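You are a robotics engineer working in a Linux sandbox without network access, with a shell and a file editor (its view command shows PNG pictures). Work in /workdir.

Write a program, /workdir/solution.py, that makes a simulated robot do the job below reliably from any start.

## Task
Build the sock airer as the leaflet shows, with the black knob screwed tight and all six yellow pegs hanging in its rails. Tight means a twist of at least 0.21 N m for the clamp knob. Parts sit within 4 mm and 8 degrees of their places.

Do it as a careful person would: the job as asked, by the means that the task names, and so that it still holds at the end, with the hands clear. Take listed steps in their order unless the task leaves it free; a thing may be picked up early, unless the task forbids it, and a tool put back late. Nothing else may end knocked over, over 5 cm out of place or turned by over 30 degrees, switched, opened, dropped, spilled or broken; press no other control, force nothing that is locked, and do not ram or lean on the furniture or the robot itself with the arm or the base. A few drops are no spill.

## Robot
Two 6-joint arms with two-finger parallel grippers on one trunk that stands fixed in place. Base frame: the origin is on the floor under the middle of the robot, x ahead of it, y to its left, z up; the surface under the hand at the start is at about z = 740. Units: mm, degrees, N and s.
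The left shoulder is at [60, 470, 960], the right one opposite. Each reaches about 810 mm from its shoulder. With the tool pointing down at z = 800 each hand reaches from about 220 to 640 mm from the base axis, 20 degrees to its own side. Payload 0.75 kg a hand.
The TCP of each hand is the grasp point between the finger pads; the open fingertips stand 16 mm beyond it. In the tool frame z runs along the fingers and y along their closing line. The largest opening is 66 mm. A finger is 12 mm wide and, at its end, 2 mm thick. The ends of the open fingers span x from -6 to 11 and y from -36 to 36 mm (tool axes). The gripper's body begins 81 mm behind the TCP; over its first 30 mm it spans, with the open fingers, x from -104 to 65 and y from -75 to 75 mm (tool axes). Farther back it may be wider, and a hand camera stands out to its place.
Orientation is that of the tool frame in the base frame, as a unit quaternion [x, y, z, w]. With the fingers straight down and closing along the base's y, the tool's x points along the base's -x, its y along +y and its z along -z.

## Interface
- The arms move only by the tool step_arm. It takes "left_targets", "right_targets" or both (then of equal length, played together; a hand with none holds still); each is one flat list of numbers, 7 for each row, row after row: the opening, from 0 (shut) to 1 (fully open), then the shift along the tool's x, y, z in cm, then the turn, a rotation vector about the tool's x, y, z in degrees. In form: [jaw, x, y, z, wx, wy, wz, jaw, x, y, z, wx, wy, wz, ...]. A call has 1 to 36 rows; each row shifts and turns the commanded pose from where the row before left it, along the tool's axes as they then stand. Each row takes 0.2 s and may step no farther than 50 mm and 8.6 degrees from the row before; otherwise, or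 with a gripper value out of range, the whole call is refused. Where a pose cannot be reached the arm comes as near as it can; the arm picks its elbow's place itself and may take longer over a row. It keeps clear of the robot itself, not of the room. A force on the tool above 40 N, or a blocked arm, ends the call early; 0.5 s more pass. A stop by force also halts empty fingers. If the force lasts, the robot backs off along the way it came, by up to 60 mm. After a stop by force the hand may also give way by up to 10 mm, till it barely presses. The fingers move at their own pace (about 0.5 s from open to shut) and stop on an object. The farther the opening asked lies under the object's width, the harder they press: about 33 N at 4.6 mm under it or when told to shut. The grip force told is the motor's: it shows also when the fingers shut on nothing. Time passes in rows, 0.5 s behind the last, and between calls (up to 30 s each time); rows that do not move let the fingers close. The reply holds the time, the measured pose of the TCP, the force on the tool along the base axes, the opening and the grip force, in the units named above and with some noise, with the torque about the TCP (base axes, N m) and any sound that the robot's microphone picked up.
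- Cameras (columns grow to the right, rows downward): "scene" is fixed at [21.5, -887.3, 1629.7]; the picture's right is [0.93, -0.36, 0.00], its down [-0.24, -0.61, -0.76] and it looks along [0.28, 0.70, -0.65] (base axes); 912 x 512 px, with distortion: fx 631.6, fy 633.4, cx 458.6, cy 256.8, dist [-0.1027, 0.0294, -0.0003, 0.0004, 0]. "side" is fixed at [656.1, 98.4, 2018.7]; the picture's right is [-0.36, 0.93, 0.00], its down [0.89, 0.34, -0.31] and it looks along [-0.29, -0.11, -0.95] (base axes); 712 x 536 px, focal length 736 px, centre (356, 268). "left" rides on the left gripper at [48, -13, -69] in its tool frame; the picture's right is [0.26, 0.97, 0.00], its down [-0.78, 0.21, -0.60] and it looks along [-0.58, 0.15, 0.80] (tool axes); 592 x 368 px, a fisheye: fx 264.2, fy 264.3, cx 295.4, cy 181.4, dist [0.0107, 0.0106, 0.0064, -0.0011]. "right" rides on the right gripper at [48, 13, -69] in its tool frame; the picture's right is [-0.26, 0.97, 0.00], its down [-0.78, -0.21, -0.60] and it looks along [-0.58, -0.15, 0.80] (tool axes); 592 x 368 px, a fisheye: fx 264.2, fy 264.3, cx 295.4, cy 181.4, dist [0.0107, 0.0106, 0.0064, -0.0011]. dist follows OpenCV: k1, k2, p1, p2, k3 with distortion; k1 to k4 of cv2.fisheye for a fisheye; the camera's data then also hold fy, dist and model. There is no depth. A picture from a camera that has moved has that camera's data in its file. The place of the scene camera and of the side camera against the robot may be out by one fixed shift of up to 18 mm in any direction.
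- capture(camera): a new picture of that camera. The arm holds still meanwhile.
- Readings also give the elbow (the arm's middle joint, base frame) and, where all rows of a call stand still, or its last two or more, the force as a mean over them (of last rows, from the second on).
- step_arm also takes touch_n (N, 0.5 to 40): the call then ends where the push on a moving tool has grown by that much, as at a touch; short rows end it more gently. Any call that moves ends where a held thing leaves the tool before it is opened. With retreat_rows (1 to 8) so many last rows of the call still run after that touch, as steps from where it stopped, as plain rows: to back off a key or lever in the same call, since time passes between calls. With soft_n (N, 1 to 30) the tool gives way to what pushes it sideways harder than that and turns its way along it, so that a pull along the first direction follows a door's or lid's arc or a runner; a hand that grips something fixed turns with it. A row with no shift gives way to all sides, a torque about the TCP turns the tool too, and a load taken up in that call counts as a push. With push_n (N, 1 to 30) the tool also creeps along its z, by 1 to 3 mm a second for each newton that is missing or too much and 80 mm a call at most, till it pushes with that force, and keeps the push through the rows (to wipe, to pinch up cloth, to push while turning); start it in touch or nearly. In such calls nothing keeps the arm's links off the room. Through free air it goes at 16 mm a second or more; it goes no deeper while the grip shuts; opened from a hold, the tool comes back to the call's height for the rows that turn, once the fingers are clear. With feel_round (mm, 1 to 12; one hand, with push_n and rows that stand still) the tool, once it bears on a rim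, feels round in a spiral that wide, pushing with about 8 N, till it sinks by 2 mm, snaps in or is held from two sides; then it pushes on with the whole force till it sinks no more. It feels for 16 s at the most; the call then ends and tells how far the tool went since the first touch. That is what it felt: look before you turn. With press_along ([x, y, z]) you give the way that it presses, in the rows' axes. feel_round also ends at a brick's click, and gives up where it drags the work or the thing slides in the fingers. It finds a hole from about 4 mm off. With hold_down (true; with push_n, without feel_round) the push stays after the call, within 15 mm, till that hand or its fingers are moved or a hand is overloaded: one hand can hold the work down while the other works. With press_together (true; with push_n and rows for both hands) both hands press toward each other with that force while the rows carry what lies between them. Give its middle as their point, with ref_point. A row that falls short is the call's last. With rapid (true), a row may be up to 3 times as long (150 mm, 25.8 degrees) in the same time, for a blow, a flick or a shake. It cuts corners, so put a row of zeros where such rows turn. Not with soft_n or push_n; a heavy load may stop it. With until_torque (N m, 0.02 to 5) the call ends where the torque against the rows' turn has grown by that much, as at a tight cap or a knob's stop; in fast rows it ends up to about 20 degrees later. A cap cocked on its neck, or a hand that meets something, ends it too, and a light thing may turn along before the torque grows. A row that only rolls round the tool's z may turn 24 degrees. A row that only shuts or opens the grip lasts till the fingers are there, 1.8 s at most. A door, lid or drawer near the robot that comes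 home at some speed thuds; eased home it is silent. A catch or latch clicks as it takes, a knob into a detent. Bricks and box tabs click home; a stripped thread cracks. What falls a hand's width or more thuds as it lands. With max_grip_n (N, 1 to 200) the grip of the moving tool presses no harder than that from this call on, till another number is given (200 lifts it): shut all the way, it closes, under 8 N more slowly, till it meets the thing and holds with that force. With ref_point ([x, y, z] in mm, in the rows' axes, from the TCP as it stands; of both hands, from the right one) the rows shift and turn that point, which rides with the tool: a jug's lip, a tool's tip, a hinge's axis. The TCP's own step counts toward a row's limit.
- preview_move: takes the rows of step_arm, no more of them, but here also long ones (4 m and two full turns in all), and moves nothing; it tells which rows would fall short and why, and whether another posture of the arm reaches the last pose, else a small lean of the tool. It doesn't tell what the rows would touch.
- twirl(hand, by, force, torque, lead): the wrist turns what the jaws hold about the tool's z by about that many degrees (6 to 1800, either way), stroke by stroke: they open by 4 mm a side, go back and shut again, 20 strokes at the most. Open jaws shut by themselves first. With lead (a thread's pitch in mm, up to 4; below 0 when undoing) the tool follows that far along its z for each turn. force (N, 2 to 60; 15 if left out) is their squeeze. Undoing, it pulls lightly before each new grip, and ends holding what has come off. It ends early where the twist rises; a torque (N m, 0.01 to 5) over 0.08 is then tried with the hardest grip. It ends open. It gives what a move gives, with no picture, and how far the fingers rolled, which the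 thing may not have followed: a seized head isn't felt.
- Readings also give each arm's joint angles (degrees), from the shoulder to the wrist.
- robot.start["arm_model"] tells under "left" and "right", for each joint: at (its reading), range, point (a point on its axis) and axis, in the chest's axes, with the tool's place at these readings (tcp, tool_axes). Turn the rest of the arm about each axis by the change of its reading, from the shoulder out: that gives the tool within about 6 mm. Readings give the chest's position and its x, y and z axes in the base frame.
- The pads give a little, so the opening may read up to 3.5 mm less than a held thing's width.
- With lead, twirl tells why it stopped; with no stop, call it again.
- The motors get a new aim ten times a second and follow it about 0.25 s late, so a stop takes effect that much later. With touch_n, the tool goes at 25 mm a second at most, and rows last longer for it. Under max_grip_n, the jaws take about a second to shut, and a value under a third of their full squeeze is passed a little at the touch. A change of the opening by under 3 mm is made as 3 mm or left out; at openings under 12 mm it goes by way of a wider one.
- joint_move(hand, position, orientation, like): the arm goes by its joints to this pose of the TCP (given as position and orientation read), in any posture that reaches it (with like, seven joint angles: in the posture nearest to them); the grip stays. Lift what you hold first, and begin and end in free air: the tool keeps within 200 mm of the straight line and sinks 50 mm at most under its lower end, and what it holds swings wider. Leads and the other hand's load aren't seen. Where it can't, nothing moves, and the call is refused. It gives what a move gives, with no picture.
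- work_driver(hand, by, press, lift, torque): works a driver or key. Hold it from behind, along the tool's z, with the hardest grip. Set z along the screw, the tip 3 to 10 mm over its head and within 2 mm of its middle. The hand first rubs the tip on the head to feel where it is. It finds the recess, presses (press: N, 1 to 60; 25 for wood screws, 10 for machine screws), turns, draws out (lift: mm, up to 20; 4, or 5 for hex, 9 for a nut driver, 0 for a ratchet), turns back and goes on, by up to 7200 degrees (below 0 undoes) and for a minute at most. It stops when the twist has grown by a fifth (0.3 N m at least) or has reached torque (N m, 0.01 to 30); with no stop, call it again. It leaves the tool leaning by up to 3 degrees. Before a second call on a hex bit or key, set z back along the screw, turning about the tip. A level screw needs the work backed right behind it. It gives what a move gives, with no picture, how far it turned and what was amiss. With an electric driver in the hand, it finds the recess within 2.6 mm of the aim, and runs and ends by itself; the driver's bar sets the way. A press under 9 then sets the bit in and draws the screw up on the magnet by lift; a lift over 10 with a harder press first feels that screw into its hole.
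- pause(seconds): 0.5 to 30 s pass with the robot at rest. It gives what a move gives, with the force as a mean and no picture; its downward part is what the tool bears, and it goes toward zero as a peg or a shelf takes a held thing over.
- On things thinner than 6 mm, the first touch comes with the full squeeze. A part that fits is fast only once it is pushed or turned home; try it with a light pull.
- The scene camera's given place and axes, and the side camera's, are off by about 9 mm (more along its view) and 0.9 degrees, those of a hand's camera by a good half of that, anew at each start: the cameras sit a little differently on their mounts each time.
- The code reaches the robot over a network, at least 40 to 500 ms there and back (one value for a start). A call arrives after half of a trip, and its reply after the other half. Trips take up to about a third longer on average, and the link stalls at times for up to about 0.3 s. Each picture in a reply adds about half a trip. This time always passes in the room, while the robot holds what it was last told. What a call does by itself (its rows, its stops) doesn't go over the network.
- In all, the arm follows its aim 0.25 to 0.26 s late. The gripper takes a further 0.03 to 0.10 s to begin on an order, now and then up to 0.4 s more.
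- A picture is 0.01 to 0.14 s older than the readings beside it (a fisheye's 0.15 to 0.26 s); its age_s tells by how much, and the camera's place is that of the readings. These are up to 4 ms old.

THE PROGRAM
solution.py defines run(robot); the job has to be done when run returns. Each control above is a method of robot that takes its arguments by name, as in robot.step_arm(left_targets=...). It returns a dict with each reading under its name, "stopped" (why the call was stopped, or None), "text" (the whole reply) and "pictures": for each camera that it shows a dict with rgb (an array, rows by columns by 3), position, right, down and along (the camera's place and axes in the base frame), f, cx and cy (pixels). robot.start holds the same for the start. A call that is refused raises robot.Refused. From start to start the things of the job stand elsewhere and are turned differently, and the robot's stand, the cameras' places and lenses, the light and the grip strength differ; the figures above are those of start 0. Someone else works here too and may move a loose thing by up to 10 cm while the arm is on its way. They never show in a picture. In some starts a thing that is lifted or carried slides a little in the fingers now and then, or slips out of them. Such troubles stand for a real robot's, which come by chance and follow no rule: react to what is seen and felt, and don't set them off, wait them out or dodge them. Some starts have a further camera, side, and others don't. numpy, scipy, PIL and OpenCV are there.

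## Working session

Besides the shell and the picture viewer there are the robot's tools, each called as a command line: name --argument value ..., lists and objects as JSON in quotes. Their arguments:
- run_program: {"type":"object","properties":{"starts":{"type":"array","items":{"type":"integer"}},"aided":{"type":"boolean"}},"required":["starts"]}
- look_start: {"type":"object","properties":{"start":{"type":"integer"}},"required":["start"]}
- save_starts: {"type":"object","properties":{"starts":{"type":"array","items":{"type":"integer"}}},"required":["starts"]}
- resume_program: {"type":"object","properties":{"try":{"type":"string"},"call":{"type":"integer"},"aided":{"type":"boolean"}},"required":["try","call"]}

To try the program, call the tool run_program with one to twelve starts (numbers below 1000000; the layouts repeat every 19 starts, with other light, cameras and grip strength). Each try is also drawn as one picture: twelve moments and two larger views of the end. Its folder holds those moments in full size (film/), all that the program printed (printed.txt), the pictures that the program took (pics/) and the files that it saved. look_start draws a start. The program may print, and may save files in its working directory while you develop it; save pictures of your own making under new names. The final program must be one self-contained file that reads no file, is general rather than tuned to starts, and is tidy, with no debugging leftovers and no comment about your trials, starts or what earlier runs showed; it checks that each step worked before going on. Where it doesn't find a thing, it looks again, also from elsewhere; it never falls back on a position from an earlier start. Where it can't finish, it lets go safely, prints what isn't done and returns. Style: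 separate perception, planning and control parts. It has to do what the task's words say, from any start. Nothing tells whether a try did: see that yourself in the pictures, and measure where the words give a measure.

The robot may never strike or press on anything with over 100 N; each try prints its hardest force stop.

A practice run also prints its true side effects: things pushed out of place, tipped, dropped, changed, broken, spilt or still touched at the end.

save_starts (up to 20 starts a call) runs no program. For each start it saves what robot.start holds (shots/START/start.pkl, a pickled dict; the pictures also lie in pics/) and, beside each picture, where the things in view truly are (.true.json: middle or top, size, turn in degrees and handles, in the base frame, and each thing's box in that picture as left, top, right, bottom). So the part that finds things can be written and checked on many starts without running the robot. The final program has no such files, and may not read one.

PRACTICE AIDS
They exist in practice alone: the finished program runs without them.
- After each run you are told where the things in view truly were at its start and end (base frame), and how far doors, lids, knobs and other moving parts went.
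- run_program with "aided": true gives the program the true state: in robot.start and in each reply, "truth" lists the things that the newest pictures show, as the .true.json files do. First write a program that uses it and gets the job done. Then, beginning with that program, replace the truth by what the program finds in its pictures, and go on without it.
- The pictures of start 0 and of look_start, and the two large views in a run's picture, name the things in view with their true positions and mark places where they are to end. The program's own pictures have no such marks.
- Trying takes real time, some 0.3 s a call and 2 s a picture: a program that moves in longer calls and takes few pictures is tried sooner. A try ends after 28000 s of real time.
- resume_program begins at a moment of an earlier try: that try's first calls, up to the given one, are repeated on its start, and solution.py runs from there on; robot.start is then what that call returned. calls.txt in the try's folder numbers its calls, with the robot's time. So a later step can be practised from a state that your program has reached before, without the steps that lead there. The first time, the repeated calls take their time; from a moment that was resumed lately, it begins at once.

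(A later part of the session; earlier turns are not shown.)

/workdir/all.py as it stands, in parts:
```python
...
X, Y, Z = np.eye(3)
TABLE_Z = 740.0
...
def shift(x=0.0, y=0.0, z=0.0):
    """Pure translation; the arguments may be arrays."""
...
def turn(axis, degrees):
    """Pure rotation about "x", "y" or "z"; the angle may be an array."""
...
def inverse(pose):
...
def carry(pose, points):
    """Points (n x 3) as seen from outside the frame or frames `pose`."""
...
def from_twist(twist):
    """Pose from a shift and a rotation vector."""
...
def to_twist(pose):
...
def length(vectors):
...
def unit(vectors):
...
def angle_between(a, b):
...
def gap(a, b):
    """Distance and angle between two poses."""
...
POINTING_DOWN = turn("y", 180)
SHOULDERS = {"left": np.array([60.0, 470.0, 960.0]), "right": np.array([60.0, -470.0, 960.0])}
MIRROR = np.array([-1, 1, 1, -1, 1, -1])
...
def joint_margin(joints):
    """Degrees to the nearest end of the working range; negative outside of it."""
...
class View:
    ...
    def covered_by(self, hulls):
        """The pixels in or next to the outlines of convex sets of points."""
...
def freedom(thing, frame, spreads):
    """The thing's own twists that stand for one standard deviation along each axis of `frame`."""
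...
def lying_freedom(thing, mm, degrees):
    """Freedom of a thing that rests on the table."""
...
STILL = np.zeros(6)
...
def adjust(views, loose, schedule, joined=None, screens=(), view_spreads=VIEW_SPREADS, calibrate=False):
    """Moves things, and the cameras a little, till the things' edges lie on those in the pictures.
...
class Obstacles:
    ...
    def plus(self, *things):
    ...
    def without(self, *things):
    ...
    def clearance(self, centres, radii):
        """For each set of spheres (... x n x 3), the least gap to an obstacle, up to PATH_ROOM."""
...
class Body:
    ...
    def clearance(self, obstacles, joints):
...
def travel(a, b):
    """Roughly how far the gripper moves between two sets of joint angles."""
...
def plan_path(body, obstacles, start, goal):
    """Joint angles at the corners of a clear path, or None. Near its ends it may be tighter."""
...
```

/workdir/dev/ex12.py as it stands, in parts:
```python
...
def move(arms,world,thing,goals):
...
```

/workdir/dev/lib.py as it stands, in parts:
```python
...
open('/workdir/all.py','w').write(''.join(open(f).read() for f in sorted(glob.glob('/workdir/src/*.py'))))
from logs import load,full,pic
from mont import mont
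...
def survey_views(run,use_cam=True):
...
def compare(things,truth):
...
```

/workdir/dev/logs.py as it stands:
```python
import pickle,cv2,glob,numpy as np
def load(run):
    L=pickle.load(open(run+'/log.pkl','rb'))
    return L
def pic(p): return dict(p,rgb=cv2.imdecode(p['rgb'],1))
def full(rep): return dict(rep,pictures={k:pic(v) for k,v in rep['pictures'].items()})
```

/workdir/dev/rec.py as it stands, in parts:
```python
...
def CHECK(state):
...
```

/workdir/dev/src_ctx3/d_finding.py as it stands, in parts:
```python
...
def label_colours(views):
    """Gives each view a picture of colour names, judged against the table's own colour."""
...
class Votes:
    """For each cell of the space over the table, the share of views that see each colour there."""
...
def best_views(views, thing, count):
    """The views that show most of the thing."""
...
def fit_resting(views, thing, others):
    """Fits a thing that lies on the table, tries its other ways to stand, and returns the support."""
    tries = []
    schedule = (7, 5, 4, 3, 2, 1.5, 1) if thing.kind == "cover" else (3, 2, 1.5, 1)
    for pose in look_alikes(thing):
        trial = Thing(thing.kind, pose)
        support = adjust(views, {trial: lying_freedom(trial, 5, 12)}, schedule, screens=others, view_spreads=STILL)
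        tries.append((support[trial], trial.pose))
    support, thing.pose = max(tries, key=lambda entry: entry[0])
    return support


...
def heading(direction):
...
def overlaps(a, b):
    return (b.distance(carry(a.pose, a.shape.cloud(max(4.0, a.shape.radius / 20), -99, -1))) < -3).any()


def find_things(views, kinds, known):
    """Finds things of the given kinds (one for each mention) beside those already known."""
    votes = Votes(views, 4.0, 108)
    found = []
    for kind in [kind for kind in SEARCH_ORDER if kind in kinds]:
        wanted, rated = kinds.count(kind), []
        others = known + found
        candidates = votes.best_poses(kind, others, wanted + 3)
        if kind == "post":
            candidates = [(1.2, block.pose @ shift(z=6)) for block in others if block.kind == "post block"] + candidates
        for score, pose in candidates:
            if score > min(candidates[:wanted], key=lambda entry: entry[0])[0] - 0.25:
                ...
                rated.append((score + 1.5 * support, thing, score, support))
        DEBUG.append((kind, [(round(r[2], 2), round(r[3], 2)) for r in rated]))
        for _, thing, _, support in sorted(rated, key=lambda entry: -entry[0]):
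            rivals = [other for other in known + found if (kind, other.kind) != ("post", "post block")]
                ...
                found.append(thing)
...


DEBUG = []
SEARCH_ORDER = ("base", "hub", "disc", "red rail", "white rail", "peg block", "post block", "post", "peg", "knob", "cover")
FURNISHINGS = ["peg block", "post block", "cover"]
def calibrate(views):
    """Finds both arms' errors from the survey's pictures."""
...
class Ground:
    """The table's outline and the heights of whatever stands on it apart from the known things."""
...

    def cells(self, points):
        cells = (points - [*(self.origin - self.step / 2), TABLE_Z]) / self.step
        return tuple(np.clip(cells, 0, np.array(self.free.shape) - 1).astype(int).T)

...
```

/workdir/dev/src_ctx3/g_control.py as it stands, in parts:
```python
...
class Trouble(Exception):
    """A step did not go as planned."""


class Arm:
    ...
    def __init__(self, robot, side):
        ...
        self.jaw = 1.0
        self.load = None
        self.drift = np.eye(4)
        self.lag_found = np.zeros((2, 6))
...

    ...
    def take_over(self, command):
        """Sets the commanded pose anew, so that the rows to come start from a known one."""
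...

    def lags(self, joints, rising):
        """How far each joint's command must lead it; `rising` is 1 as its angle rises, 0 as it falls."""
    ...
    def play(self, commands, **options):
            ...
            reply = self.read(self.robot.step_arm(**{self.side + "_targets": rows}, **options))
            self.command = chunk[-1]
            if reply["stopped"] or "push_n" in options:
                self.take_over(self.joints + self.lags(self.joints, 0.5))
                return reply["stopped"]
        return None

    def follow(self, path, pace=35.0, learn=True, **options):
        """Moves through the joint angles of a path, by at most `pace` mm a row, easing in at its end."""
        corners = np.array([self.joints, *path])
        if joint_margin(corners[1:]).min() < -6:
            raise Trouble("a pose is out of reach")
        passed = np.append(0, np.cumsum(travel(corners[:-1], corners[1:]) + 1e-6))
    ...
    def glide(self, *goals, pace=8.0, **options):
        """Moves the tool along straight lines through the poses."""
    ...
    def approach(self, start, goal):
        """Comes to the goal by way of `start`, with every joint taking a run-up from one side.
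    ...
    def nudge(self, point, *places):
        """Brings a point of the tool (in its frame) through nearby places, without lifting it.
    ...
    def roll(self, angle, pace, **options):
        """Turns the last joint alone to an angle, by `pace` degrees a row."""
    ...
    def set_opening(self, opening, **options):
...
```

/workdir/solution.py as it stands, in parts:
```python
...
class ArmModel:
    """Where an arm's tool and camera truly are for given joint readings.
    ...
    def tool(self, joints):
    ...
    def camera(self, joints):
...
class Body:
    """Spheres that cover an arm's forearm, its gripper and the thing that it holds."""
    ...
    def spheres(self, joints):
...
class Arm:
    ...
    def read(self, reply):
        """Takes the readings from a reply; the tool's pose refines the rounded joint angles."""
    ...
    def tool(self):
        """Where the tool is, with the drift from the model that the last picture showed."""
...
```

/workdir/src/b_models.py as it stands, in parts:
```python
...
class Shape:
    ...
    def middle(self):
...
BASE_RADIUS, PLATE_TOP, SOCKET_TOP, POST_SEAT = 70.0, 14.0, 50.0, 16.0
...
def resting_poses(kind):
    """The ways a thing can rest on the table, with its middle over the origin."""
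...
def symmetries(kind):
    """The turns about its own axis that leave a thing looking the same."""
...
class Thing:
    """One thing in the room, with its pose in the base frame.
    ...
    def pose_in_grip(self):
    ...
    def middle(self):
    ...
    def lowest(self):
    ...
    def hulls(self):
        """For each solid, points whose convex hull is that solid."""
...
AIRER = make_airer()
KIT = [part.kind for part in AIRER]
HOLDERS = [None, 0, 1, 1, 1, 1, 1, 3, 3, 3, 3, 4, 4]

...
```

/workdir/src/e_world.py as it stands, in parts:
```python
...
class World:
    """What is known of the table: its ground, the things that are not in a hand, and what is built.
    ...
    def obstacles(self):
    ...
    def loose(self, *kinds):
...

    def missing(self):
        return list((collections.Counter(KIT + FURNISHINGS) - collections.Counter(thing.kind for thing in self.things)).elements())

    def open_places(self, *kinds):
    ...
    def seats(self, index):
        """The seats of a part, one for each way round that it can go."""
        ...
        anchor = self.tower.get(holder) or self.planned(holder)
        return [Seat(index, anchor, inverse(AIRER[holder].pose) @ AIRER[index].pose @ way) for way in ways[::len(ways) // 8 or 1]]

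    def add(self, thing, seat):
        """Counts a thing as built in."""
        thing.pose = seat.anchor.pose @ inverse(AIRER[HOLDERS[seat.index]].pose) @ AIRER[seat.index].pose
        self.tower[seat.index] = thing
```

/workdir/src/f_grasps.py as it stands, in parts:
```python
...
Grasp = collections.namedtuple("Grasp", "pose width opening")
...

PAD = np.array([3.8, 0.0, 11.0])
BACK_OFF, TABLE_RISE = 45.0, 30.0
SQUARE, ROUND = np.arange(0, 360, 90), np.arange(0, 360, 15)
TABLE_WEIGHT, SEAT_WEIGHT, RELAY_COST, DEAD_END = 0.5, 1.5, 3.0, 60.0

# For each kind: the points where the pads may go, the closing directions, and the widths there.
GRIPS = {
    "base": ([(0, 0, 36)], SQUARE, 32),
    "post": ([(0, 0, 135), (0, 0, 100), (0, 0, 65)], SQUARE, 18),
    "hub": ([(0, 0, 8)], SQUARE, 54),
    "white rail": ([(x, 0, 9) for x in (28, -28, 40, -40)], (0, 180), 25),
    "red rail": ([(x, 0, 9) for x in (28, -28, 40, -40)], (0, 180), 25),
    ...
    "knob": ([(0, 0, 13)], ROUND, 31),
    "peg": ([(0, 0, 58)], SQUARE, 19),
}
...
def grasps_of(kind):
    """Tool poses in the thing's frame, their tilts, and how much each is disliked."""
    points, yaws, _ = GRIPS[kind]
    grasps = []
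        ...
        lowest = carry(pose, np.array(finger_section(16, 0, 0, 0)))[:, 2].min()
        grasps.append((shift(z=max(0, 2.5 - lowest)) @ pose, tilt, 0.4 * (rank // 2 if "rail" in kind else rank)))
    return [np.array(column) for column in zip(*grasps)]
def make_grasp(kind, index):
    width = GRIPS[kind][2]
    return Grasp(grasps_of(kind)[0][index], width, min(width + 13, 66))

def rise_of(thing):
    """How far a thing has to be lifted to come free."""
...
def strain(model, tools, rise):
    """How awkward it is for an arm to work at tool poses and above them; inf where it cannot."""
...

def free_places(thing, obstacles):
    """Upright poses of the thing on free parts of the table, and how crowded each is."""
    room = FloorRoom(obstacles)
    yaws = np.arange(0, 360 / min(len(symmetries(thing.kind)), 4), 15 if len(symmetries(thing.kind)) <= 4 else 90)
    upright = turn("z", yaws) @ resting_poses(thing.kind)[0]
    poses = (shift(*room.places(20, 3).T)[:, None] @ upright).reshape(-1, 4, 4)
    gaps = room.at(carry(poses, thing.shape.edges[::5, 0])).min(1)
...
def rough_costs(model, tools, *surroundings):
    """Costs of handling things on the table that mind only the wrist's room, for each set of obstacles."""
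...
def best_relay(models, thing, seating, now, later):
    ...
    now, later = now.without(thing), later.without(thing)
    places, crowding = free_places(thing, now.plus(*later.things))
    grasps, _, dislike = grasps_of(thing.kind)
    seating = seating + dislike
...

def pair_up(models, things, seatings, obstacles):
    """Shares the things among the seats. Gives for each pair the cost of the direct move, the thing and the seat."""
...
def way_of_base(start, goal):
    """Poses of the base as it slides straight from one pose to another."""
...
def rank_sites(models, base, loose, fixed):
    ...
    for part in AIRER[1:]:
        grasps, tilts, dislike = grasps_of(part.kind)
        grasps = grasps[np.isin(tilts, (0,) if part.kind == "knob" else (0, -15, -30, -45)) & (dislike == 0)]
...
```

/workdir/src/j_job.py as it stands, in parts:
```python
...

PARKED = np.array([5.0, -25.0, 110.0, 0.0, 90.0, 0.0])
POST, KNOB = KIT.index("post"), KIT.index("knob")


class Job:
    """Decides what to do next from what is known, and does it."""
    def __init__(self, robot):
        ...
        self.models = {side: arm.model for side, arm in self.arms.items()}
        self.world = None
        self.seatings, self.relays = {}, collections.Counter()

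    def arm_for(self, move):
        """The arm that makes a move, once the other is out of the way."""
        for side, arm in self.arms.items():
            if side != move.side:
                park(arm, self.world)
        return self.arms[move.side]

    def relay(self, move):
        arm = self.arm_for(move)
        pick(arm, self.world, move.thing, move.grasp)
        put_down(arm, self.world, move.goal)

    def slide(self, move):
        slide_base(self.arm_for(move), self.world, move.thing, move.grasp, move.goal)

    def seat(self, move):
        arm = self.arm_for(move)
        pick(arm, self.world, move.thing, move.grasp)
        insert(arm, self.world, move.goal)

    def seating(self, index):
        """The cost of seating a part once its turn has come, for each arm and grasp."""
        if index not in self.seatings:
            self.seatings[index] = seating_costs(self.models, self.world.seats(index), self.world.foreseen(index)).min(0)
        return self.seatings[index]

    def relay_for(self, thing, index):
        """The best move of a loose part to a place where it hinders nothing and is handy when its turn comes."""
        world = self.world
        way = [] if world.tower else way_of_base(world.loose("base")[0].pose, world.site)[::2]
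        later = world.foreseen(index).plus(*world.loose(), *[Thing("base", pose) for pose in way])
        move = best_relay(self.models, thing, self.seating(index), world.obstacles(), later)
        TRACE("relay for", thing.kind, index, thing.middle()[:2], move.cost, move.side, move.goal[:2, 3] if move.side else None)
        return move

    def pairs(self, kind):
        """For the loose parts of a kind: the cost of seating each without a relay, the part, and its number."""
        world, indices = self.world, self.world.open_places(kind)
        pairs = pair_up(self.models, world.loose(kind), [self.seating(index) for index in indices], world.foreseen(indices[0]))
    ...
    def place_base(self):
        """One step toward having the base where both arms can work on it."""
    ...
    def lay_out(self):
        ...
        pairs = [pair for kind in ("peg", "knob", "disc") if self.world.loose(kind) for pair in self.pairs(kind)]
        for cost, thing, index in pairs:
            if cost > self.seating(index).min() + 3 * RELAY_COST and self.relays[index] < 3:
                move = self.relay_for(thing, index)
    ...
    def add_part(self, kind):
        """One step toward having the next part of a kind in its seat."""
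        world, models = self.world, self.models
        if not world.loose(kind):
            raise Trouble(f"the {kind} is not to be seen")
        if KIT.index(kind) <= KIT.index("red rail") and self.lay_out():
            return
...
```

```bash
cd /workdir; tail -22 runs/007_start2/solution.py | cut -c1-230; python - <<'EOF'
exec(open('/workdir/dev/lib.py').read())
S=[[-60,0,100,5,76,-53],[-56,28,62,20,75,-100],[-37,41,39,-14,86,-135],[-29,36,45,0,86,-2],[-32,35,48,11,86,134],[-11,35,46,2,99,67],[15,7,90,-13,90,116],[-20,-21,122,11,88,51],[5,-25,110,0,90,0]]
m=ArmModel('left');b=Body(m,66)
for i,q in enumerate(S):
    q=np.array(q,float);c,r=b.spheres(q);lo=min((b.spheres(x)[0][:,2]-r).min() for x in np.linspace(q,S[(i+1)%9],10));print(m.tool(q)[:3,3],m.tool(q)[:3,2],m.camera(q)[:3,2],round((c[:,2]-r).min()),round(lo))
EOF
```

```text
        s.r.note('aim',h=s.h,q=s.q.copy())
        extra=[l for l in s.rep['text'].split('\n') if not l.startswith(('time','left','right','chest'))]
        if extra or s.rep['stopped']: print(extra,s.rep['stopped'])
    def go(s,q,hold=1,**kw):
        for n in range(1,80):
            qs=np.linspace(s.q,q,n+1);T=link_frames(SHOULDERS[s.h],qs)[2];d,a=gap(T[:-1],T[1:])
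            if d.max()<40 and a.max()<8.3: break
        qs=list(qs[1:])+[qs[-1]]*hold
        for i in range(0,len(qs),36): s.rows(qs[i:i+36],**kw)
def survey(r):
    arms={h:A(r,h) for h in SIDES}
    arms['right'].go(PARK*MIRROR['right'],hold=0)
    for h in SIDES:
        a=arms[h]
        for q,w in (SURVEY if h=='left' else SURVEY[::-1]):
            a.jaw=w/66;a.go(q*MIRROR[h]);r.capture(camera=h)
        a.jaw=1;a.go(PARK*MIRROR[h],hold=0)
    return arms
def run(robot):
    r=Recorder(robot)
    try: survey(r)
    finally: r.save()
[ 259.15  158.84 1009.42] [ 0.11 -0.02 -0.99] [ 0.68  0.06 -0.74] 990 986
[ 419.52   54.98 1015.66] [ 0.42 -0.03 -0.91] [ 0.64  0.47 -0.6 ] 986 980
[ 497.79   79.76 1011.5 ] [ 0.04 -0.34 -0.94] [-0.18  0.25 -0.95] 994 987
[ 554.81  195.72 1020.05] [ 0.2  -0.11 -0.97] [ 0.73 -0.21 -0.65] 1000 991
[ 551.89  207.45 1015.75] [ 0.26  0.06 -0.96] [-0.29 -0.24 -0.93] 998 995
[ 568.95  378.08 1018.94] [ 0.01  0.03 -1.  ] [ 0.28 -0.5  -0.82] 1000 1000
[ 428.75  522.3  1020.81] [-0.06 -0.25 -0.97] [ 0.01 -0.78 -0.63] 1001 993
[ 272.27  433.27 1010.53] [-0.08  0.23 -0.97] [ 0.25 -0.3  -0.92] 993 993
[ 302.52  491.22 1084.27] [ 0.09  0.01 -1.  ] [ 0.63  0.21 -0.75] 1066 990
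```

```bash
cd /workdir; cat > src/d_watching.py <<'EOF'


# ======================================================================================
# Perception: taking stock of the table, and close looks at single things
# ======================================================================================

WIDE, NARROW, EXACT = (7, 5, 4, 3, 2, 1.5, 1, 1), (4, 3, 2, 1.5, 1, 1), (2, 1.5, 1)
CLOSE_SPREADS = np.array([1.5, 1.5, 1.2, 0.25, 0.25, 0.25])
SURE, DOUBTFUL = 0.55, 0.33


def still_there(views, things, tower):
    """Those of the things that the pictures show where they were."""
    def support(thing):
        slack = freedom(thing, shift(*thing.middle()), [3, 3, 0, 0, 0, 4])
        return adjust(best_views(views, thing, 6), {thing: slack}, NARROW, screens=things + tower, view_spreads=STILL)[thing]

    supports = [support(thing) for thing in things]
    TRACE("still there", [(thing.kind, round(found, 2)) for thing, found in zip(things, supports)])
    return [thing for thing, found in zip(things, supports) if found > (0.12 if thing.kind == "cover" else 0.5)]


def settle_all(views, things, tower):
    """Fits the things on the table and the arms' errors together, twice trying the things' other ways to lie."""
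    lying = [thing for thing in things if thing.lowest() < TABLE_Z + 8]
    for _ in range(2):
        adjust(views, {thing: lying_freedom(thing, 5, 5) for thing in lying}, (2.5, 1.5, 1, 1), screens=tower, calibrate=True)
        for thing in lying:
            if thing.kind in KIT:
                fit_resting(best_views(views, thing, 6), thing, [other for other in things + tower if other is not thing])


def best_fit(view, thing, guesses, slack, screens=(), schedule=NARROW):
    """Fits a thing from each of some first guesses. Keeps the best pose and returns its support."""
    fits = []
    for rank, pose in enumerate(guesses):
        thing.pose = pose
        support = adjust([view], {thing: slack(thing)}, schedule, screens=screens, view_spreads=STILL)[thing]
        fits.append((support - 0.02 * (rank > 0), thing.pose))
    support, thing.pose = max(fits, key=lambda fit: fit[0])
    return support


def see_loose(view, thing, screens):
    """Fits a loose thing in a close picture and returns the support."""
    def slack(fitted):
        return freedom(fitted, shift(*fitted.middle()), [4, 4, 0.5, 0.2, 0.2, 8])

    first = thing.pose
    standing_peg = thing.kind == "peg" and abs(first[2, 2]) > 0.9
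    support = best_fit(view, thing, first @ turn("z", [0, 90] if standing_peg else [0]), slack, screens, WIDE)
    if support < SURE:
        moved = turn("z", SQUARE + 45)[:, :3, 0] * 7
        turned = first @ turn("z", [30, 60, 120, 150]) if standing_peg else []
        support = best_fit(view, thing, [thing.pose, *(shift(*moved.T) @ first), *turned], slack, screens)
    return support


def see_held(view, load):
    """Fits a thing whose pose is given in the tool frame, hides it in the picture and returns the support."""
    def slack(fitted):
        return freedom(fitted, pad, [1.5, 0.5, 1.5, 0.7, 3, 1])

    pad, held = view.tool @ shift(*PAD), Thing(load.kind, view.tool @ load.pose)
    support = best_fit(view, held, [held.pose], slack)
    if support < SURE:
        slips = [shift(x, 0, z) @ turn("y", tilt) for x, z in ((0, 0), (0, 6), (0, -4), (5, 0), (-5, 0)) for tilt in (0, 7, -7, 15, -15, 25, -25)]
        support = best_fit(view, held, [held.pose, *(pad @ np.array(slips) @ shift(*-PAD) @ load.pose)], slack)
    before, load.pose = load.pose, inverse(view.tool) @ held.pose
    TRACE("load", load.kind, support, to_twist(inverse(shift(*PAD)) @ load.pose @ inverse(before) @ shift(*PAD)))
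    view.hidden |= view.covered_by(held.hulls())
    return support


def see_tower(view, tower, screens, schedule):
    """Fits the camera and the parts built so far. Each may turn about the post, which rocks in its socket."""
    base, *upper = tower.values()
    socket = base.pose @ shift(z=(POST_SEAT + SOCKET_TOP) / 2)
    own = {part: freedom(part, part.pose, [0, 0, 0, 0, 0, 1]) for part in tower.values() if part.kind != "peg"}
    joined = {part: freedom(part, socket, [0, 0, 0, 0.7, 0.7, 1.5]) for part in upper if part in own}
    support = adjust([view], own, schedule, joined, screens, CLOSE_SPREADS)
    for index in tower:
        if KIT[index] == "peg":
            tower[index].pose = tower[HOLDERS[index]].pose @ within_holder(index)
    return support


def see_lift(view, part, seated, highest, screens):
    """How far above the pose `seated` a picture shows a part, and the support for that."""
    def slack(fitted):
        return freedom(fitted, fitted.pose, [0.4, 0.4, 1.5, 0.7, 0.7, 2])

    support = best_fit(view, part, seated @ shift(z=np.arange(0, highest + 5, 4.0)), slack, screens, EXACT)
    return (inverse(seated) @ part.pose)[2, 3], support
EOF
python - <<'EOF'
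p='/workdir/src/b_models.py';s=open(p).read()
s=s.replace('''4, 4]


''','''4, 4]
PAD = np.array([3.8, 0.0, 11.0])
SQUARE, ROUND = np.arange(0, 360, 90), np.arange(0, 360, 15)


def within_holder(index):
    """The pose of a part of the airer in the frame of the part that takes it."""
    return inverse(AIRER[HOLDERS[index]].pose) @ AIRER[index].pose


''',1);open(p,'w').write(s)
p='/workdir/src/f_grasps.py';s=open(p).read()
s=s.replace("PAD = np.array([3.8, 0.0, 11.0])\n","").replace("SQUARE, ROUND = np.arange(0, 360, 90), np.arange(0, 360, 15)\n","")
s=s.replace('''    "peg": ([(0, 0, 58)], SQUARE, 19),''','''    "peg": ([(0, 0, 58)], SQUARE, (18, 20)),''')
s=s.replace('''    points, yaws, _ = GRIPS[kind]''','''    points, yaws, widths = GRIPS[kind]''').replace("and how much each is disliked.","how much each is disliked, and the widths.")
s=s.replace('''0.4 * (rank // 2 if "rail" in kind else rank)))''','''dislike, np.resize(widths, 2)[int(yaw % 180 > 0)]))''').replace('''        grasps.append(''','''        dislike = 0.4 * (rank // 2 if "rail" in kind else rank)
        grasps.append(''')
s=s.replace('''    width = GRIPS[kind][2]
    return Grasp(grasps_of(kind)[0][index], width, min(width + 13, 66))''','''    poses, _, _, widths = grasps_of(kind)
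    return Grasp(poses[index], widths[index], min(widths.max() + 13, 66))''')
s=s.replace("grasps, _, dislike = grasps_of(thing.kind)","grasps, _, dislike, _ = grasps_of(thing.kind)").replace("grasps, tilts, dislike = grasps_of","grasps, tilts, dislike, _ = grasps_of")
s=s.replace('''def pair_up(''','''def place_for_load(model, load, opening, obstacles):
    """A free place where an arm can put down what it holds, however it holds it; None if there is none."""
    places, crowding = free_places(load, obstacles, resting_poses(load.kind)[:3])
    places = (places[:, None] @ turn("z", SQUARE if load.kind in ("post", "hub") else [0, 180])).reshape(-1, 4, 4)
    tools = places @ inverse(load.pose)
    costs = rough_costs(model, tools, obstacles)[0] + np.repeat(crowding, len(places) // len(crowding)) + 3 * (places[:, 2, 2] < 0.9)
    for k in np.argsort(costs)[:min(200, np.isfinite(costs).sum())]:
        stations = np.array([tools[k], shift(z=TABLE_RISE) @ tools[k], tools[k] @ shift(z=-BACK_OFF)])
        if Body(model, opening).clearance(obstacles, model.joints(stations)).min() > 0:
            return places[k]
    return None


def places_to_look_from(models, point, obstacles):
    """Arms and joint angles that show a point closely from up to three sides."""
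    rng, chosen = np.random.default_rng(0), []
    turns = turn("z", rng.uniform(0, 360, 400)) @ turn("y", rng.uniform(0, 45, 400)) @ turn("z", rng.uniform(0, 360, 400))
    tools = shift(*point) @ turns @ POINTING_DOWN @ shift(25, 0, -rng.uniform(90, 150, 400))
    for side, model in models.items():
        costs = strain(model, tools, 0)
        able = np.nonzero(costs < 12)[0]
        clear = Body(model, 66).clearance(obstacles, model.joints(tools[able])) > 12 if len(able) else []
        chosen += [(costs[k], side, model.joints(tools[k])) for k in able[clear]]
    looks, sights = [], []
    for _, side, joints in sorted(chosen, key=lambda entry: entry[0]):
        sight = models[side].camera(joints)[:3, 3] - point
        if len(looks) < 3 and all(angle_between(sight, other) > 30 for other in sights):
            looks.append((side, joints))
            sights.append(sight)
    return looks


def pair_up(''')
s=s.replace('''def free_places(thing, obstacles):
    """Upright poses of the thing on free parts of the table, and how crowded each is."""''','''def free_places(thing, obstacles, rests):
    """Poses of the thing on free parts of the table, and how crowded each is."""''')
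s=s.replace('''    upright = turn("z", yaws) @ resting_poses(thing.kind)[0]
    poses = (shift(*room.places(20, 3).T)[:, None] @ upright).reshape(-1, 4, 4)''','''    poses = (shift(*room.places(20, 3).T)[:, None, None] @ turn("z", yaws)[:, None] @ np.array(rests)).reshape(-1, 4, 4)''')
s=s.replace("free_places(thing, now.plus(*later.things))","free_places(thing, now.plus(*later.things), resting_poses(thing.kind)[:1])")
s=s.replace('''    places = (places[:, None] @ turn("z", SQUARE if load.kind in ("post", "hub") else [0, 180])).reshape(-1, 4, 4)
''','''    places = (places[:, None] @ symmetries(load.kind)[::len(symmetries(load.kind)) // 12 or 1]).reshape(-1, 4, 4)
''')
open(p,'w').write(s)
p='/workdir/src/e_world.py';s=open(p).read()
s=s.replace("inverse(AIRER[holder].pose) @ AIRER[index].pose @ way","within_holder(index) @ way").replace("inverse(AIRER[HOLDERS[seat.index]].pose) @ AIRER[seat.index].pose","within_holder(seat.index)")
open(p,'w').write(s)
p='/workdir/src/d_finding.py';s=open(p).read()
s=s.replace("-99, -1))) < -3).any()","-99, -1))) < -5).any()").replace("votes = Votes(views, 4.0, 108)","votes = Votes(views, 4.0, 108, [thing for thing in known if thing.lowest() > TABLE_Z + 8])")
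s=s.replace("tries.append((support[trial], trial.pose))","tries.append((support[trial] - 0.08 * (trial.pose[2, 2] < -0.9), trial.pose))")
s=s.replace('''        DEBUG.append((kind, [(round(r[2], 2), round(r[3], 2)) for r in rated]))\n''','''        TRACE("candidates", kind, [(r[1].middle()[:2].round().tolist(), round(float(r[2]), 2), round(float(r[3]), 2)) for r in rated])\n''').replace("DEBUG = []\n","")
s=s.replace('''    def cells(self, points):
        cells = (points - [*(self''','''    def strangers(self):
        """The middles of the small things that were not recognised."""
        labels, count = ndimage.label(self.heights)
        patches = [np.argwhere(labels == label) for label in range(1, count + 1)]
        return [np.append(self.origin + self.step * cells.mean(0), TABLE_Z + 20) for cells in patches if len(cells) * self.step ** 2 < 9000]

    def cells(self, points):
        cells = (points - [*(self''')
open(p,'w').write(s)
p='/workdir/src/g_control.py';s=open(p).read()
s=s.replace('''    """A step did not go as planned."""
''','''    """A step did not go as planned, and the table has to be looked over again."""


class Rethink(Exception):
    """A step was broken off because things are known to be other than planned."""
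''')
s=s.replace('''            self.command = chunk[-1]
            if reply["stopped"] or "push_n" in options:
                self.take_over(self.joints + self.lags(self.joints, 0.5))
                return reply["stopped"]
''','''            self.command = chunk[-1]
            if reply["stopped"] or "push_n" in options:
                self.relax()
            if self.load and self.opening < self.grasp.width - 6:
                kind, self.load = self.load.kind, None
                raise Trouble(f"the {kind} has slipped out of the fingers")
            if reply["stopped"]:
                return reply["stopped"]
''')
s=s.replace('''    def lags(self''','''    def relax(self):
        """Commands the arm to stay where it is, pressing on nothing."""
        self.rising[:] = 0.5
        self.take_over(self.joints + self.lags(self.joints, 0.5))

    def lags(self''').replace("        self.load = None\n        self.drift","        self.load = self.grasp = None\n        self.drift")
open(p,'w').write(s)
EOF
cat > src/h_skills.py <<'EOF'


# ======================================================================================
# Control: taking things and putting them down
# ======================================================================================

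PARKED = np.array([5.0, -25.0, 110.0, 0.0, 90.0, 0.0])


def mirrored(joints, side):
    """Joint angles given for the left arm, for either arm."""
    return np.array(joints, float) * (MIRROR if side == "right" else 1)


def unhindered(stopped):
    if stopped:
        raise Trouble(stopped)


def travel_to(arm, world, joints):
    arm.drift = np.eye(4)
    if joint_margin(joints) < -3:
        raise Trouble("a pose is out of reach")
    body = Body(arm.model, max(arm.opening, 66 * arm.jaw), arm.load)
    path = plan_path(body, world.obstacles(), arm.joints, joints)
    if path is None:
        raise Trouble("there is no clear path")
    unhindered(arm.follow(path[1:], 22 if arm.load else 36, learn=False))


def park(arm, world):
    if travel(arm.joints, mirrored(PARKED, arm.side)) > 60:
        travel_to(arm, world, mirrored(PARKED, arm.side))


def close_in(arm, goal, tolerance):
    for _ in range(3):
        unhindered(arm.glide(goal))
        if gap(arm.tool(), goal)[0] < tolerance:
            break


def look_at(arm, world, thing):
    """Corrects what is known of a loose thing by a close look."""
    view, before = arm.look(), thing.pose
    support = see_loose(view, thing, world.things)
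    TRACE("look at", thing.kind, support, to_twist(inverse(before) @ thing.pose), view=view, things=world.things)
    if support < DOUBTFUL:
        thing.pose = before
        raise Trouble(f"the {thing.kind} is not where it was")


def grip(arm, world, thing, grasp):
    """Closes the fingers on a thing, after a close look at it."""
    planned = thing.pose_in_grip() @ grasp.pose
    arm.jaw = grasp.opening / 66
    travel_to(arm, world, arm.model.joints(planned @ shift(z=-BACK_OFF)))
    unhindered(arm.glide(planned @ shift(z=15 - BACK_OFF)))
    look_at(arm, world, thing)
    tool = thing.pose_in_grip() @ grasp.pose
    distance, angle = gap(planned, tool)
    if distance > 8 or angle > 12:
        raise Rethink(f"the {thing.kind} lies differently")
    close_in(arm, tool @ shift(z=-8), 2)
    unhindered(arm.glide(tool))
    offset = to_twist(inverse(arm.tool()) @ tool)
    arm.set_opening(0)
    TRACE("gripped", thing.kind, arm.opening, grasp.width, offset)
    if not -3.6 < arm.opening - grasp.width < 2:
        withdraw(arm, grasp.opening)
        raise Trouble(f"the fingers missed the {thing.kind}")
    world.things.remove(thing)
    arm.load, arm.grasp = Thing(thing.kind, from_twist(offset * [1, 0, 1, 0, 1, 0]) @ inverse(grasp.pose)), grasp


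def pick(arm, world, thing, grasp):
    grip(arm, world, thing, grasp)
    unhindered(arm.glide(shift(z=rise_of(thing)) @ arm.tool(), learn=False))


def withdraw(arm, opening):
    arm.set_opening(opening)
    arm.glide(arm.tool() @ shift(z=-BACK_OFF), pace=12, learn=False)


def let_go(arm, world):
    thing, arm.load = Thing(arm.load.kind, arm.tool() @ arm.load.pose), None
    world.things.append(thing)
    withdraw(arm, arm.grasp.opening)
    return thing


def hold_at(arm, pose):
    """The pose of the tool that has the held thing at a pose."""
    return pose @ inverse(arm.load.pose)


def miss(arm, pose):
    """The twist from a pose to that of the held thing."""
    return to_twist(inverse(pose) @ arm.tool() @ arm.load.pose)


def put_down(arm, world, goal):
    travel_to(arm, world, arm.model.joints(hold_at(arm, shift(z=TABLE_RISE) @ goal)))
    view = arm.look()
    see_held(view, arm.load)
    TRACE("over place", view=view, things=[Thing(arm.load.kind, view.tool @ arm.load.pose)])
    close_in(arm, hold_at(arm, shift(z=8) @ goal), 2)
    arm.glide(hold_at(arm, shift(z=-1.5) @ goal))
    TRACE("down", miss(arm, goal))
    thing = let_go(arm, world)
    thing.pose = shift(*(thing.middle() - carry(goal, thing.shape.middle[None])[0])[:2]) @ goal
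    look_at(arm, world, thing)


def slide_base(arm, world, base, grasp, goal):
    """Drags the base over the table, taking some of its weight."""
    grip(arm, world, base, grasp)
    way = way_of_base(base.pose, goal)
    ahead = shift(*4 * unit(goal[:3, 3] - base.pose[:3, 3]))
    stopped = arm.glide(*hold_at(arm, shift(z=16) @ np.array([*way, ahead @ goal])), pace=4, learn=False)
    TRACE("slid", stopped, miss(arm, goal), arm.force)
    arm.relax()
    base = let_go(arm, world)
    base.pose = shift(*base.pose[:2, 3], TABLE_Z) @ turn("z", heading(base.pose[:3, 0]))
    look_at(arm, world, base)


def empty_hand(arm, world):
    """Puts down whatever the hand holds, and gets the hand clear of the things."""
    if arm.load and arm.load.kind == "base":
        arm.relax()
        let_go(arm, world)
    elif arm.load:
        held = Thing(arm.load.kind, arm.tool() @ arm.load.pose)
        if Body(arm.model, arm.opening, arm.load).clearance(world.obstacles(), arm.joints) < 3:
            arm.glide(shift(z=rise_of(held)) @ arm.tool(), learn=False)
        place = place_for_load(arm.model, arm.load, arm.grasp.opening, world.obstacles())
        if place is None:
            raise Trouble(f"there is no room to put the {held.kind} down")
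        put_down(arm, world, place)
    elif Body(arm.model, arm.opening).clearance(world.obstacles(), arm.joints) < 5:
        withdraw(arm, min(arm.opening + 13, 66) if arm.jaw == 0 else arm.opening)
EOF
cat > src/i_seating.py <<'EOF'


# ======================================================================================
# Control: seating the parts and screwing the knob tight
# ======================================================================================

# How far above its seat a part first meets its counterpart, and how much it leans while it finds the hole.
ENTRY = {"post": 34, "hub": 52, "white rail": 40, "red rail": 31, "disc": 22, "knob": 12, "peg": 50}
LEAN = {"post": 5.5, "peg": 7.0}
TIGHT, FIRM = 0.25, 0.32


def watch_tower(arm, world, schedule=NARROW):
    """Takes a picture, and corrects by it the held part, the tower, and where the hand is."""
    view = arm.look()
    if arm.load and see_held(view, arm.load) < DOUBTFUL - 0.1:
        TRACE("lost", view=view, things=[Thing(arm.load.kind, view.tool @ arm.load.pose)])
        raise Trouble(f"the {arm.load.kind} is not to be seen in the fingers")
    support = see_tower(view, world.tower, world.things, schedule)
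    arm.drift = view.tool @ inverse(arm.model.tool(view.joints))
    TRACE("watch", to_twist(inverse(arm.model.tool(view.joints)) @ view.tool)[:3], *[f"{t.kind[:2]} {s:.2f}/{heading(t.pose[:3, 0]):.1f}" for t, s in support.items() if s > 0], view=view, things=list(world.tower.values()) + ([Thing(arm.load.kind, view.tool @ arm.load.pose)] if arm.load else []))
    if max(support.values()) < DOUBTFUL:
        raise Trouble("the airer is not where it was")
    return view


def look_past_load(arm, world, seat):
    """Brings the held part next to its seat, where it does not hide it, and looks."""
    tool = hold_at(arm, seat.pose(ENTRY[seat.kind] + 18))
    aside = tool[:3, 1 if "rail" in seat.kind else 0] * [-1, -1, 0] * (seat.kind not in LEAN)
    joints = arm.model.joints(shift(*np.outer(aside, (32, 20, 10, 0))) @ tool)
    room = Body(arm.model, arm.opening, arm.load).clearance(world.obstacles(), np.nan_to_num(joints))
    travel_to(arm, world, joints[np.argmax(np.append((joint_margin(joints) > 1) & (room > 3), True)) % 4])
    watch_tower(arm, world, WIDE)


def hover(arm, world, place, tolerance):
    """Brings the held part to `place(6)`, just over the point of first touch."""
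    for look in (True, True, False, False):
        unhindered(arm.approach(hold_at(arm, place(18)), hold_at(arm, place(6))))
        if look:
            watch_tower(arm, world)
        TRACE("hover", miss(arm, place(6)))
        if length(miss(arm, place(6))[:2]) < tolerance:
            break


def sink(arm, pose):
    """Lowers the hand straight down, by as much as the held part is above a pose."""
    arm.glide(shift(z=-miss(arm, pose)[2]) @ arm.tool(), pace=4, learn=False)
    TRACE("sunk", miss(arm, pose), arm.force)


def start_on_stud(arm, world, seat, attempt):
    """Lowers the part straight over the post's tip; later attempts aim a little to one side."""
    entry = ENTRY[seat.kind]
    aside = shift(*turn("z", 137 * attempt)[:3, 0] * 1.2 * (attempt > 1))
    hover(arm, world, lambda height: seat.pose(entry + height) @ aside, 0.9)
    sink(arm, seat.pose(entry - 7))


def start_in_hole(arm, world, seat, attempt):
    """Dips one corner of the leaning part into the hole, and slides it into the hole's corner."""
    entry, lean = ENTRY[seat.kind], LEAN[seat.kind]
    outward = unit(seat.pose()[:3, 3] - SHOULDERS[arm.side]) @ seat.pose()[:3, :3]
    corners = [(way, from_twist(np.append(0 * Z, unit(np.cross(Z, way)) * lean))) for way in (X + Y, X - Y, -X - Y, Y - X)]
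    margins = np.array([joint_margin(arm.model.joints(hold_at(arm, seat.pose([entry - 8, entry + 20]) @ leaning))).min()
                        for _, leaning in corners])
    ranking = np.argsort(-np.minimum(margins, 10) - [4 * way @ outward for way, _ in corners])[:np.clip((margins > 0).sum(), 1, 2)]
    corner, leaning = corners[ranking[attempt % len(ranking)]]

    def place(across, height):
        return seat.pose(entry + height) @ shift(*corner * across)

    hover(arm, world, lambda height: place(-2.2, height) @ leaning, 1.2)
    sink(arm, place(-2.2, -4))
    TRACE("corner", corner, miss(arm, place(0, 0)))
    for across in (1.5, 3, 4.5, 6):
        if miss(arm, place(0, 0))[2] < -5:
            break
        arm.nudge(arm.load.pose[:3, 3], place(across, -8)[:3, 3])
        TRACE("slid", across, miss(arm, place(0, 0)), arm.force)


def has_entered(arm, world, seat):
    """Whether the part is past the rim; if it seems so, it is lowered further to make sure."""
    entry = ENTRY[seat.kind]
    for depth, next_depth in ((2, 13), (8, None)):
        watch_tower(arm, world, WIDE)
        TRACE("seen", miss(arm, seat.pose(entry)))
        if miss(arm, seat.pose(entry))[2] > -depth:
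            return False
        if next_depth is None or seat.kind == "knob":
            return True
        arm.glide(hold_at(arm, seat.pose(entry - next_depth)), pace=4, learn=False)


def insert(arm, world, seat):
    """Seats the held part, lets go of it, and makes sure that it is home."""
    entry = ENTRY[seat.kind]
    look_past_load(arm, world, seat)
    for attempt in range(7):
        (start_in_hole if seat.kind in LEAN else start_on_stud)(arm, world, seat, attempt)
        entered = has_entered(arm, world, seat)
        TRACE("RESULT", seat.kind, seat.index, attempt, entered, arm.side, arm.joints.round())
        if entered:
            break
        arm.glide(shift(z=12 - miss(arm, seat.pose(entry))[2]) @ arm.tool(), learn=False)
        watch_tower(arm, world, WIDE)
    else:
        raise Trouble(f"the {seat.kind} does not go in")
    if seat.kind != "knob":
        arm.glide(hold_at(arm, seat.pose(1 if seat.kind == "peg" else -2)), pace=4, learn=False)
        TRACE("lowered", miss(arm, seat.pose()), arm.force)
        arm.relax()
    part = let_go(arm, world)
    part.pose = seat.pose(6 * (seat.kind == "knob"))
    view = watch_tower(arm, world, WIDE)
    lift, support = see_lift(view, part, seat.pose(), entry, world.things)
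    TRACE("SEATED", seat.kind, lift, support, view=view, things=[part])
    if support < DOUBTFUL:
        raise Trouble(f"the {seat.kind} is not in its seat")
    if lift > (entry - 1 if seat.kind == "knob" else 3.5):
        raise Rethink(f"the {seat.kind} is stuck above its seat")
    world.add(part, seat)


def over_knob(arm, world, height):
    """The upright pose of the tool that has the pads at a height over the disc, with the hand turned far back."""
    centre = carry(world.tower[POST].pose @ within_holder(KNOB), Z[None] * (height + PAD[2]))[0]
    tool = shift(*centre) @ POINTING_DOWN
    return tool @ turn("z", -140 - arm.model.joints(tool)[5])


def fresh_grip(arm, angle):
    arm.set_opening(44)
    arm.roll(angle, 23)
    arm.set_opening(0)
    if abs(arm.opening - GRIPS["knob"][2]) > 3.6:
        raise Trouble("the fingers missed the knob")


def tighten(arm, idle):
    """Turns the knob on slowly, and returns the greatest twist beyond that of a free turn."""
    fresh_grip(arm, -60)
    twist = 0.0
    for _ in range(14):
        arm.roll(arm.command[5] + 3, 1)
        twist = max(twist, abs(arm.torque[2]) - idle)
        TRACE("tighten", arm.joints[5], arm.torque[2], idle)
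        if twist > FIRM:
            break
    return twist


def screw_knob(arm, world):
    """Runs the knob down its thread stroke by stroke, tightens it, and makes sure that it lies on the disc."""
    arm.jaw = 44 / 66
    travel_to(arm, world, arm.model.joints(over_knob(arm, world, 42)))
    for _ in range(2):
        watch_tower(arm, world, WIDE)
        unhindered(arm.approach(over_knob(arm, world, 34), over_knob(arm, world, 15)))
    TRACE("over knob", to_twist(inverse(over_knob(arm, world, 15)) @ arm.tool()))
    arm.relax()
    idle, twist = [], 0.0
    for _ in range(14):
        fresh_grip(arm, -150)
        stopped = arm.roll(150, 12, until_torque=0.15)
        TRACE("stroke", stopped, arm.opening, arm.joints[5], arm.torque, to_twist(inverse(over_knob(arm, world, 15)) @ arm.tool())[:3])
        if stopped:
            twist = tighten(arm, np.median(idle or [0.05]))
        else:
            idle.append(abs(arm.torque[2]))
        if twist > TIGHT:
            break
    withdraw(arm, 44)
    knob, seat = world.tower[KNOB], world.seats(KNOB)[0]
    view = watch_tower(arm, world, WIDE)
    lift, support = see_lift(view, Thing("knob", knob.pose), seat.pose(), ENTRY["knob"], world.obstacles().without(knob).things)
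    TRACE("KNOB", twist, lift, support)
    if twist <= TIGHT or lift > 3.5:
        raise Trouble("the knob is not screwed home")
EOF
python - <<'EOF'
p='/workdir/src/b_models.py';s=open(p).read()
s=s.replace("HOLDERS = [None","POST, KNOB = KIT.index(\"post\"), KIT.index(\"knob\")\nHOLDERS = [None");open(p,'w').write(s)
p='/workdir/src/j_job.py';s=open(p).read()
a=s.index("PARKED =");b=s.index("class Job")
s=s[:a]+'''# Joint angles of the left arm and openings with which its camera sees the whole table; the right arm mirrors them.
SURVEY = [([-60, 0, 100, 5, 76, -53], 33), ([-56, 28, 62, 20, 75, -100], 66), ([-37, 41, 39, -14, 86, -135], 66),
          ([-29, 36, 45, 0, 86, -2], 12), ([-32, 35, 48, 11, 86, 134], 33), ([-11, 35, 46, 2, 99, 67], 66),
          ([15, 7, 90, -13, 90, 116], 50), ([-20, -21, 122, 11, 88, 51], 66)]
MOST_TROUBLES, MOST_STEPS = 14, 120


'''+s[b:]
s=s.replace("        self.seatings, self.relays = {}, collections.Counter()\n",'''        self.seatings, self.relays = {}, collections.Counter()
        self.is_tight = False

    def go(self, arm, joints):
        """Moves an empty hand; before anything is known of the table, it stays high over it."""
        if self.world:
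            travel_to(arm, self.world, joints)
        else:
            unhindered(arm.follow([joints], learn=False))

    def sweep(self):
        """Pictures of the whole table from both hands."""
        views = []
        self.go(self.arms["right"], mirrored(PARKED, "right"))
        for side, arm in self.arms.items():
            for joints, opening in SURVEY[::1 if side == "left" else -1]:
                joints = mirrored(joints, side)
                if not self.world or Body(arm.model, opening).clearance(self.world.obstacles(), joints) > 12:
                    arm.jaw = opening / 66
                    self.go(arm, joints)
                    views.append(arm.look())
            self.go(arm, mirrored(PARKED, side))
        return views

    def close_ups(self, points):
        """Pictures of places on the table from several sides."""
        views = []
        for point in points:
            for side, joints in places_to_look_from(self.models, point, self.world.obstacles()):
                arm = self.arm_for(side)
                arm.jaw = 1.0
                travel_to(arm, self.world, joints)
                views.append(arm.look())
        return views

    def take_stock(self):
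        """Finds out where everything is. What is not found is looked for again from close by."""
        views, world = self.sweep(), self.world
        if world is None:
            calibrate(views)
            world = self.world = World([], None)
        label_colours(views)
        tower = list(world.tower.values())
        if len(tower) == 1:
            world.tower, tower = {}, []
        kept = still_there(views, [thing for thing in world.things if thing not in tower], tower)
        world.things = tower + kept
        for is_second_look in (False, True):
            if is_second_look:
                points = sorted(world.ground.strangers(), key=lambda point: abs(point[1]))
                views += self.close_ups(points[:len(world.missing(KIT)) + 1])
                label_colours(views)
            world.things += find_things(views, world.missing(KIT + FURNISHINGS), world.things)
            settle_all(views, [thing for thing in world.things if thing not in tower], tower)
            world.ground = Ground(views, world.things)
            TRACE("stock", world.missing(KIT + FURNISHINGS), [(t.kind, t.middle().round().tolist(), round(heading(t.pose[:3, 0])), round(float(t.pose[2, 2]), 1)) for t in world.loose()])
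            if not world.missing(KIT):
                break
''')
s=s.replace('''    def arm_for(self, move):
        """The arm that makes a move, once the other is out of the way."""
        for side, arm in self.arms.items():
            if side != move.side:
                park(arm, self.world)
        return self.arms[move.side]
''','''    def arm_for(self, side):
        """One arm, once the other is out of the way."""
        for other, arm in self.arms.items():
            if other != side:
                park(arm, self.world)
        return self.arms[side]
''').replace("self.arm_for(move)","self.arm_for(move.side)")
s=s.replace('''        for cost, thing, index in pairs:
            if cost > self.seating(index).min() + 3 * RELAY_COST and self.relays[index] < 3:''','''        for cost, thing, index in sorted(pairs, key=lambda pair: -pair[0]):
            if cost > self.seating(index).min() + 3 * RELAY_COST and self.relays[index] < (3 if cost < DEAD_END else 6):''')
s+='''
    def screw(self):
        costs = {side: strain(arm.model, over_knob(arm, self.world, 15), 30) for side, arm in self.arms.items()}
        screw_knob(self.arm_for(min(costs, key=costs.get)), self.world)
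        self.is_tight = True

    def undone(self):
        """The steps of the leaflet that are still to do."""
        steps = [KIT[index] for index in self.world.open_places()] if self.world else list(KIT)
        if not self.is_tight:
            steps.insert(len([step for step in steps if step != "peg"]), "tightening")
        return steps

    def step(self):
        step = self.undone()[0]
        if step == "tightening":
            self.screw()
        elif not self.world.loose(step):
            raise Trouble(f"the {step} is not to be seen")
        elif step == "base":
            self.place_base()
        else:
            self.add_part(step)

    def clear_hands(self):
        for arm in self.arms.values() if self.world else ():
            empty_hand(arm, self.world)
            park(arm, self.world)

    def build(self):
        """Does step after step; after any trouble it frees the hands and looks over the table again."""
        troubles, is_known = 0, False
        for _ in range(MOST_STEPS):
            CHECK(self)
            try:
                if not is_known:
                    self.clear_hands()
                    self.take_stock()
                    is_known = True
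                elif self.undone():
                    self.step()
                else:
                    break
            except Rethink as news:
                TRACE("RETHINK", str(news))
            except (Trouble, self.refusal) as trouble:
                print("Trouble:", trouble)
                TRACE("TROUBLE", str(trouble), _tb.format_exc().split("\\n")[-8:-2:2])
                troubles, is_known = troubles + 1, False
                if troubles > MOST_TROUBLES:
                    break


def run(robot):
    job = Job(robot)
    job.build()
    job.clear_hands()
    print("Not done: " + ", ".join(job.undone()) if job.undone() else "The airer is built.")
'''
s=s.replace('''        if not world.loose(kind):
            raise Trouble(f"the {kind} is not to be seen")
''','').replace("        self.world = None\n","        self.world, self.refusal = None, robot.Refused\n")
open(p,'w').write(s)
p='/workdir/src/e_world.py';s=open(p).read()
s=s.replace('''    def missing(self):
        return list((collections.Counter(KIT + FURNISHINGS) -''','''    def missing(self, kinds):
        return list((collections.Counter(kinds) -''');open(p,'w').write(s)
p='/workdir/dev/lib.py';s=open(p).read()
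s=s.replace("from logs import","def TRACE(*a,**k): pass\ndef CHECK(*a): pass\nfrom logs import");open(p,'w').write(s)
EOF
cat > dev/t6.py <<'EOF'
exec(open('/workdir/dev/lib.py').read())
from multiprocessing import Pool
LOG=[]
def TRACE(*a,**k): LOG.append(a)
def one(run):
    t0=time.time();models,views,truth=survey_views(run)
    calibrate(views);t1=time.time();LOG.clear()
    things=find_things(views,KIT+FURNISHINGS,[]);t2=time.time()
    settle_all(views,things,[])
    g=Ground(views,things)
    print(run[9:],round(t1-t0),round(t2-t1),round(time.time()-t2),*compare(things,truth),[p[:2].round() for p in g.strangers()])
    if len(things)<16: print([l for l in LOG if l[1] in('peg','knob')])
    pickle.dump((models,things,g),open(run+'/world.pkl','wb'))
with Pool(2) as p: p.map(one,sorted(sum((glob.glob(a) for a in sys.argv[1:]),[])))
EOF
export OMP_NUM_THREADS=1; python dev/t6.py runs/007_start{3,11,1007,123456,8,2}
```

```text
start1007 7 7 7 n=15 gauge [-2.45  2.17] 0.3 ['peg 1.5mm -90deg up1.0/0'] [array([ 289., -169.]), array([ 330., -592.]), array([ 378., -513.]), array([ 448., -589.]), array([ 490., -503.]), array([ 634., -524.])]
[('candidates', 'peg', [([543.0, -118.0], 1.32, 0.73), ([437.0, -352.0], 1.09, 0.63), ([299.0, -296.0], 1.04, 0.61), ([364.0, -337.0], 0.98, 0.63), ([544.0, -117.0], 0.94, 0.2), ([384.0, -66.0], 0.92, 0.57), ([364.0, -336.0], 0.82, 0.19), ([300.0, -296.0], 0.76, 0.22), ([386.0, -68.0], 0.71, 0.17)]), ('candidates', 'knob', [([312.0, -54.0], 1.15, 0.42), ([312.0, -53.0], 1.01, 0.69), ([607.0, 197.0], 0.98, 0.23), ([603.0, -200.0], 0.97, 0.25)])]
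start2 7 7 8 n=16 gauge [-1.94 -4.63] -0.3 [] [array([ 333., -548.]), array([ 391., -459.]), array([ 455., -561.]), array([ 494., -447.])]
start8 6 7 8 n=16 gauge [ 0.96 -0.  ] -0.1 ['peg 1.5mm -89deg up1.0/0'] [array([ 380., -557.]), array([ 417., -459.]), array([ 498., -562.]), array([ 539., -450.]), array([ 674., -489.])]
start11 7 6 7 n=14 gauge [-1.37 -4.13] -0.4 ['peg 1.3mm 80deg up1.0/0'] [array([297.,  21.]), array([ 333., -498.]), array([ 387., -405.]), array([ 496., -398.]), array([ 481., -252.])]
[('candidates', 'peg', [([588.0, -250.0], 1.33, 0.7), ([587.0, -157.0], 1.32, 0.61), ([430.0, -19.0], 1.16, 0.65), ([588.0, -158.0], 1.16, 0.23), ([491.0, -203.0], 1.15, 0.67), ([588.0, -255.0], 1.14, 0.33), ([282.0, -132.0], 1.03, 0.61)]), ('candidates', 'knob', [([616.0, 327.0], 0.97, 0.26), ([430.0, -487.0], 0.96, 0.23), ([606.0, -406.0], 0.92, 0.31), ([608.0, -69.0], 0.92, 0.26)])]
start123456 6 7 7 n=15 gauge [5.2  5.64] 0.3 [] [array([ 273., -183.]), array([ 318., -593.]), array([ 370., -515.]), array([ 441., -590.]), array([ 482., -506.]), array([ 623., -532.])]
[('candidates', 'peg', [([542.0, -215.0], 1.31, 0.79), ([583.0, -292.0], 1.31, 0.78), ([418.0, -236.0], 1.3, 0.76), ([343.0, 185.0], 1.3, 0.66), ([468.0, -225.0], 1.25, 0.78), ([583.0, -293.0], 1.2, 0.31), ([545.0, -217.0], 1.07, 0.24)]), ('candidates', 'knob', [([315.0, -59.0], 1.25, 0.5), ([315.0, -58.0], 1.12, 0.79)])]
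start3 6 7 8 n=16 gauge [-3.1  -5.71] -0.1 ['disc 4.7mm -2deg up1.0/0', 'white rail 8.6mm 1deg up1.0/0', 'peg block 2.6mm 0deg up1.0/0', 'peg 4.1mm -2deg up1.0/0', 'peg 3.3mm 0deg up1.0/0', 'peg 2.5mm 2deg up1.0/0', 'knob 2.8mm 3deg up1.0/0', 'cover 3.0mm -1deg up1.0/0'] [array([ 334., -590.]), array([ 386., -506.]), array([ 457., -586.]), array([ 497., -495.]), array([ 642., -521.])]
```

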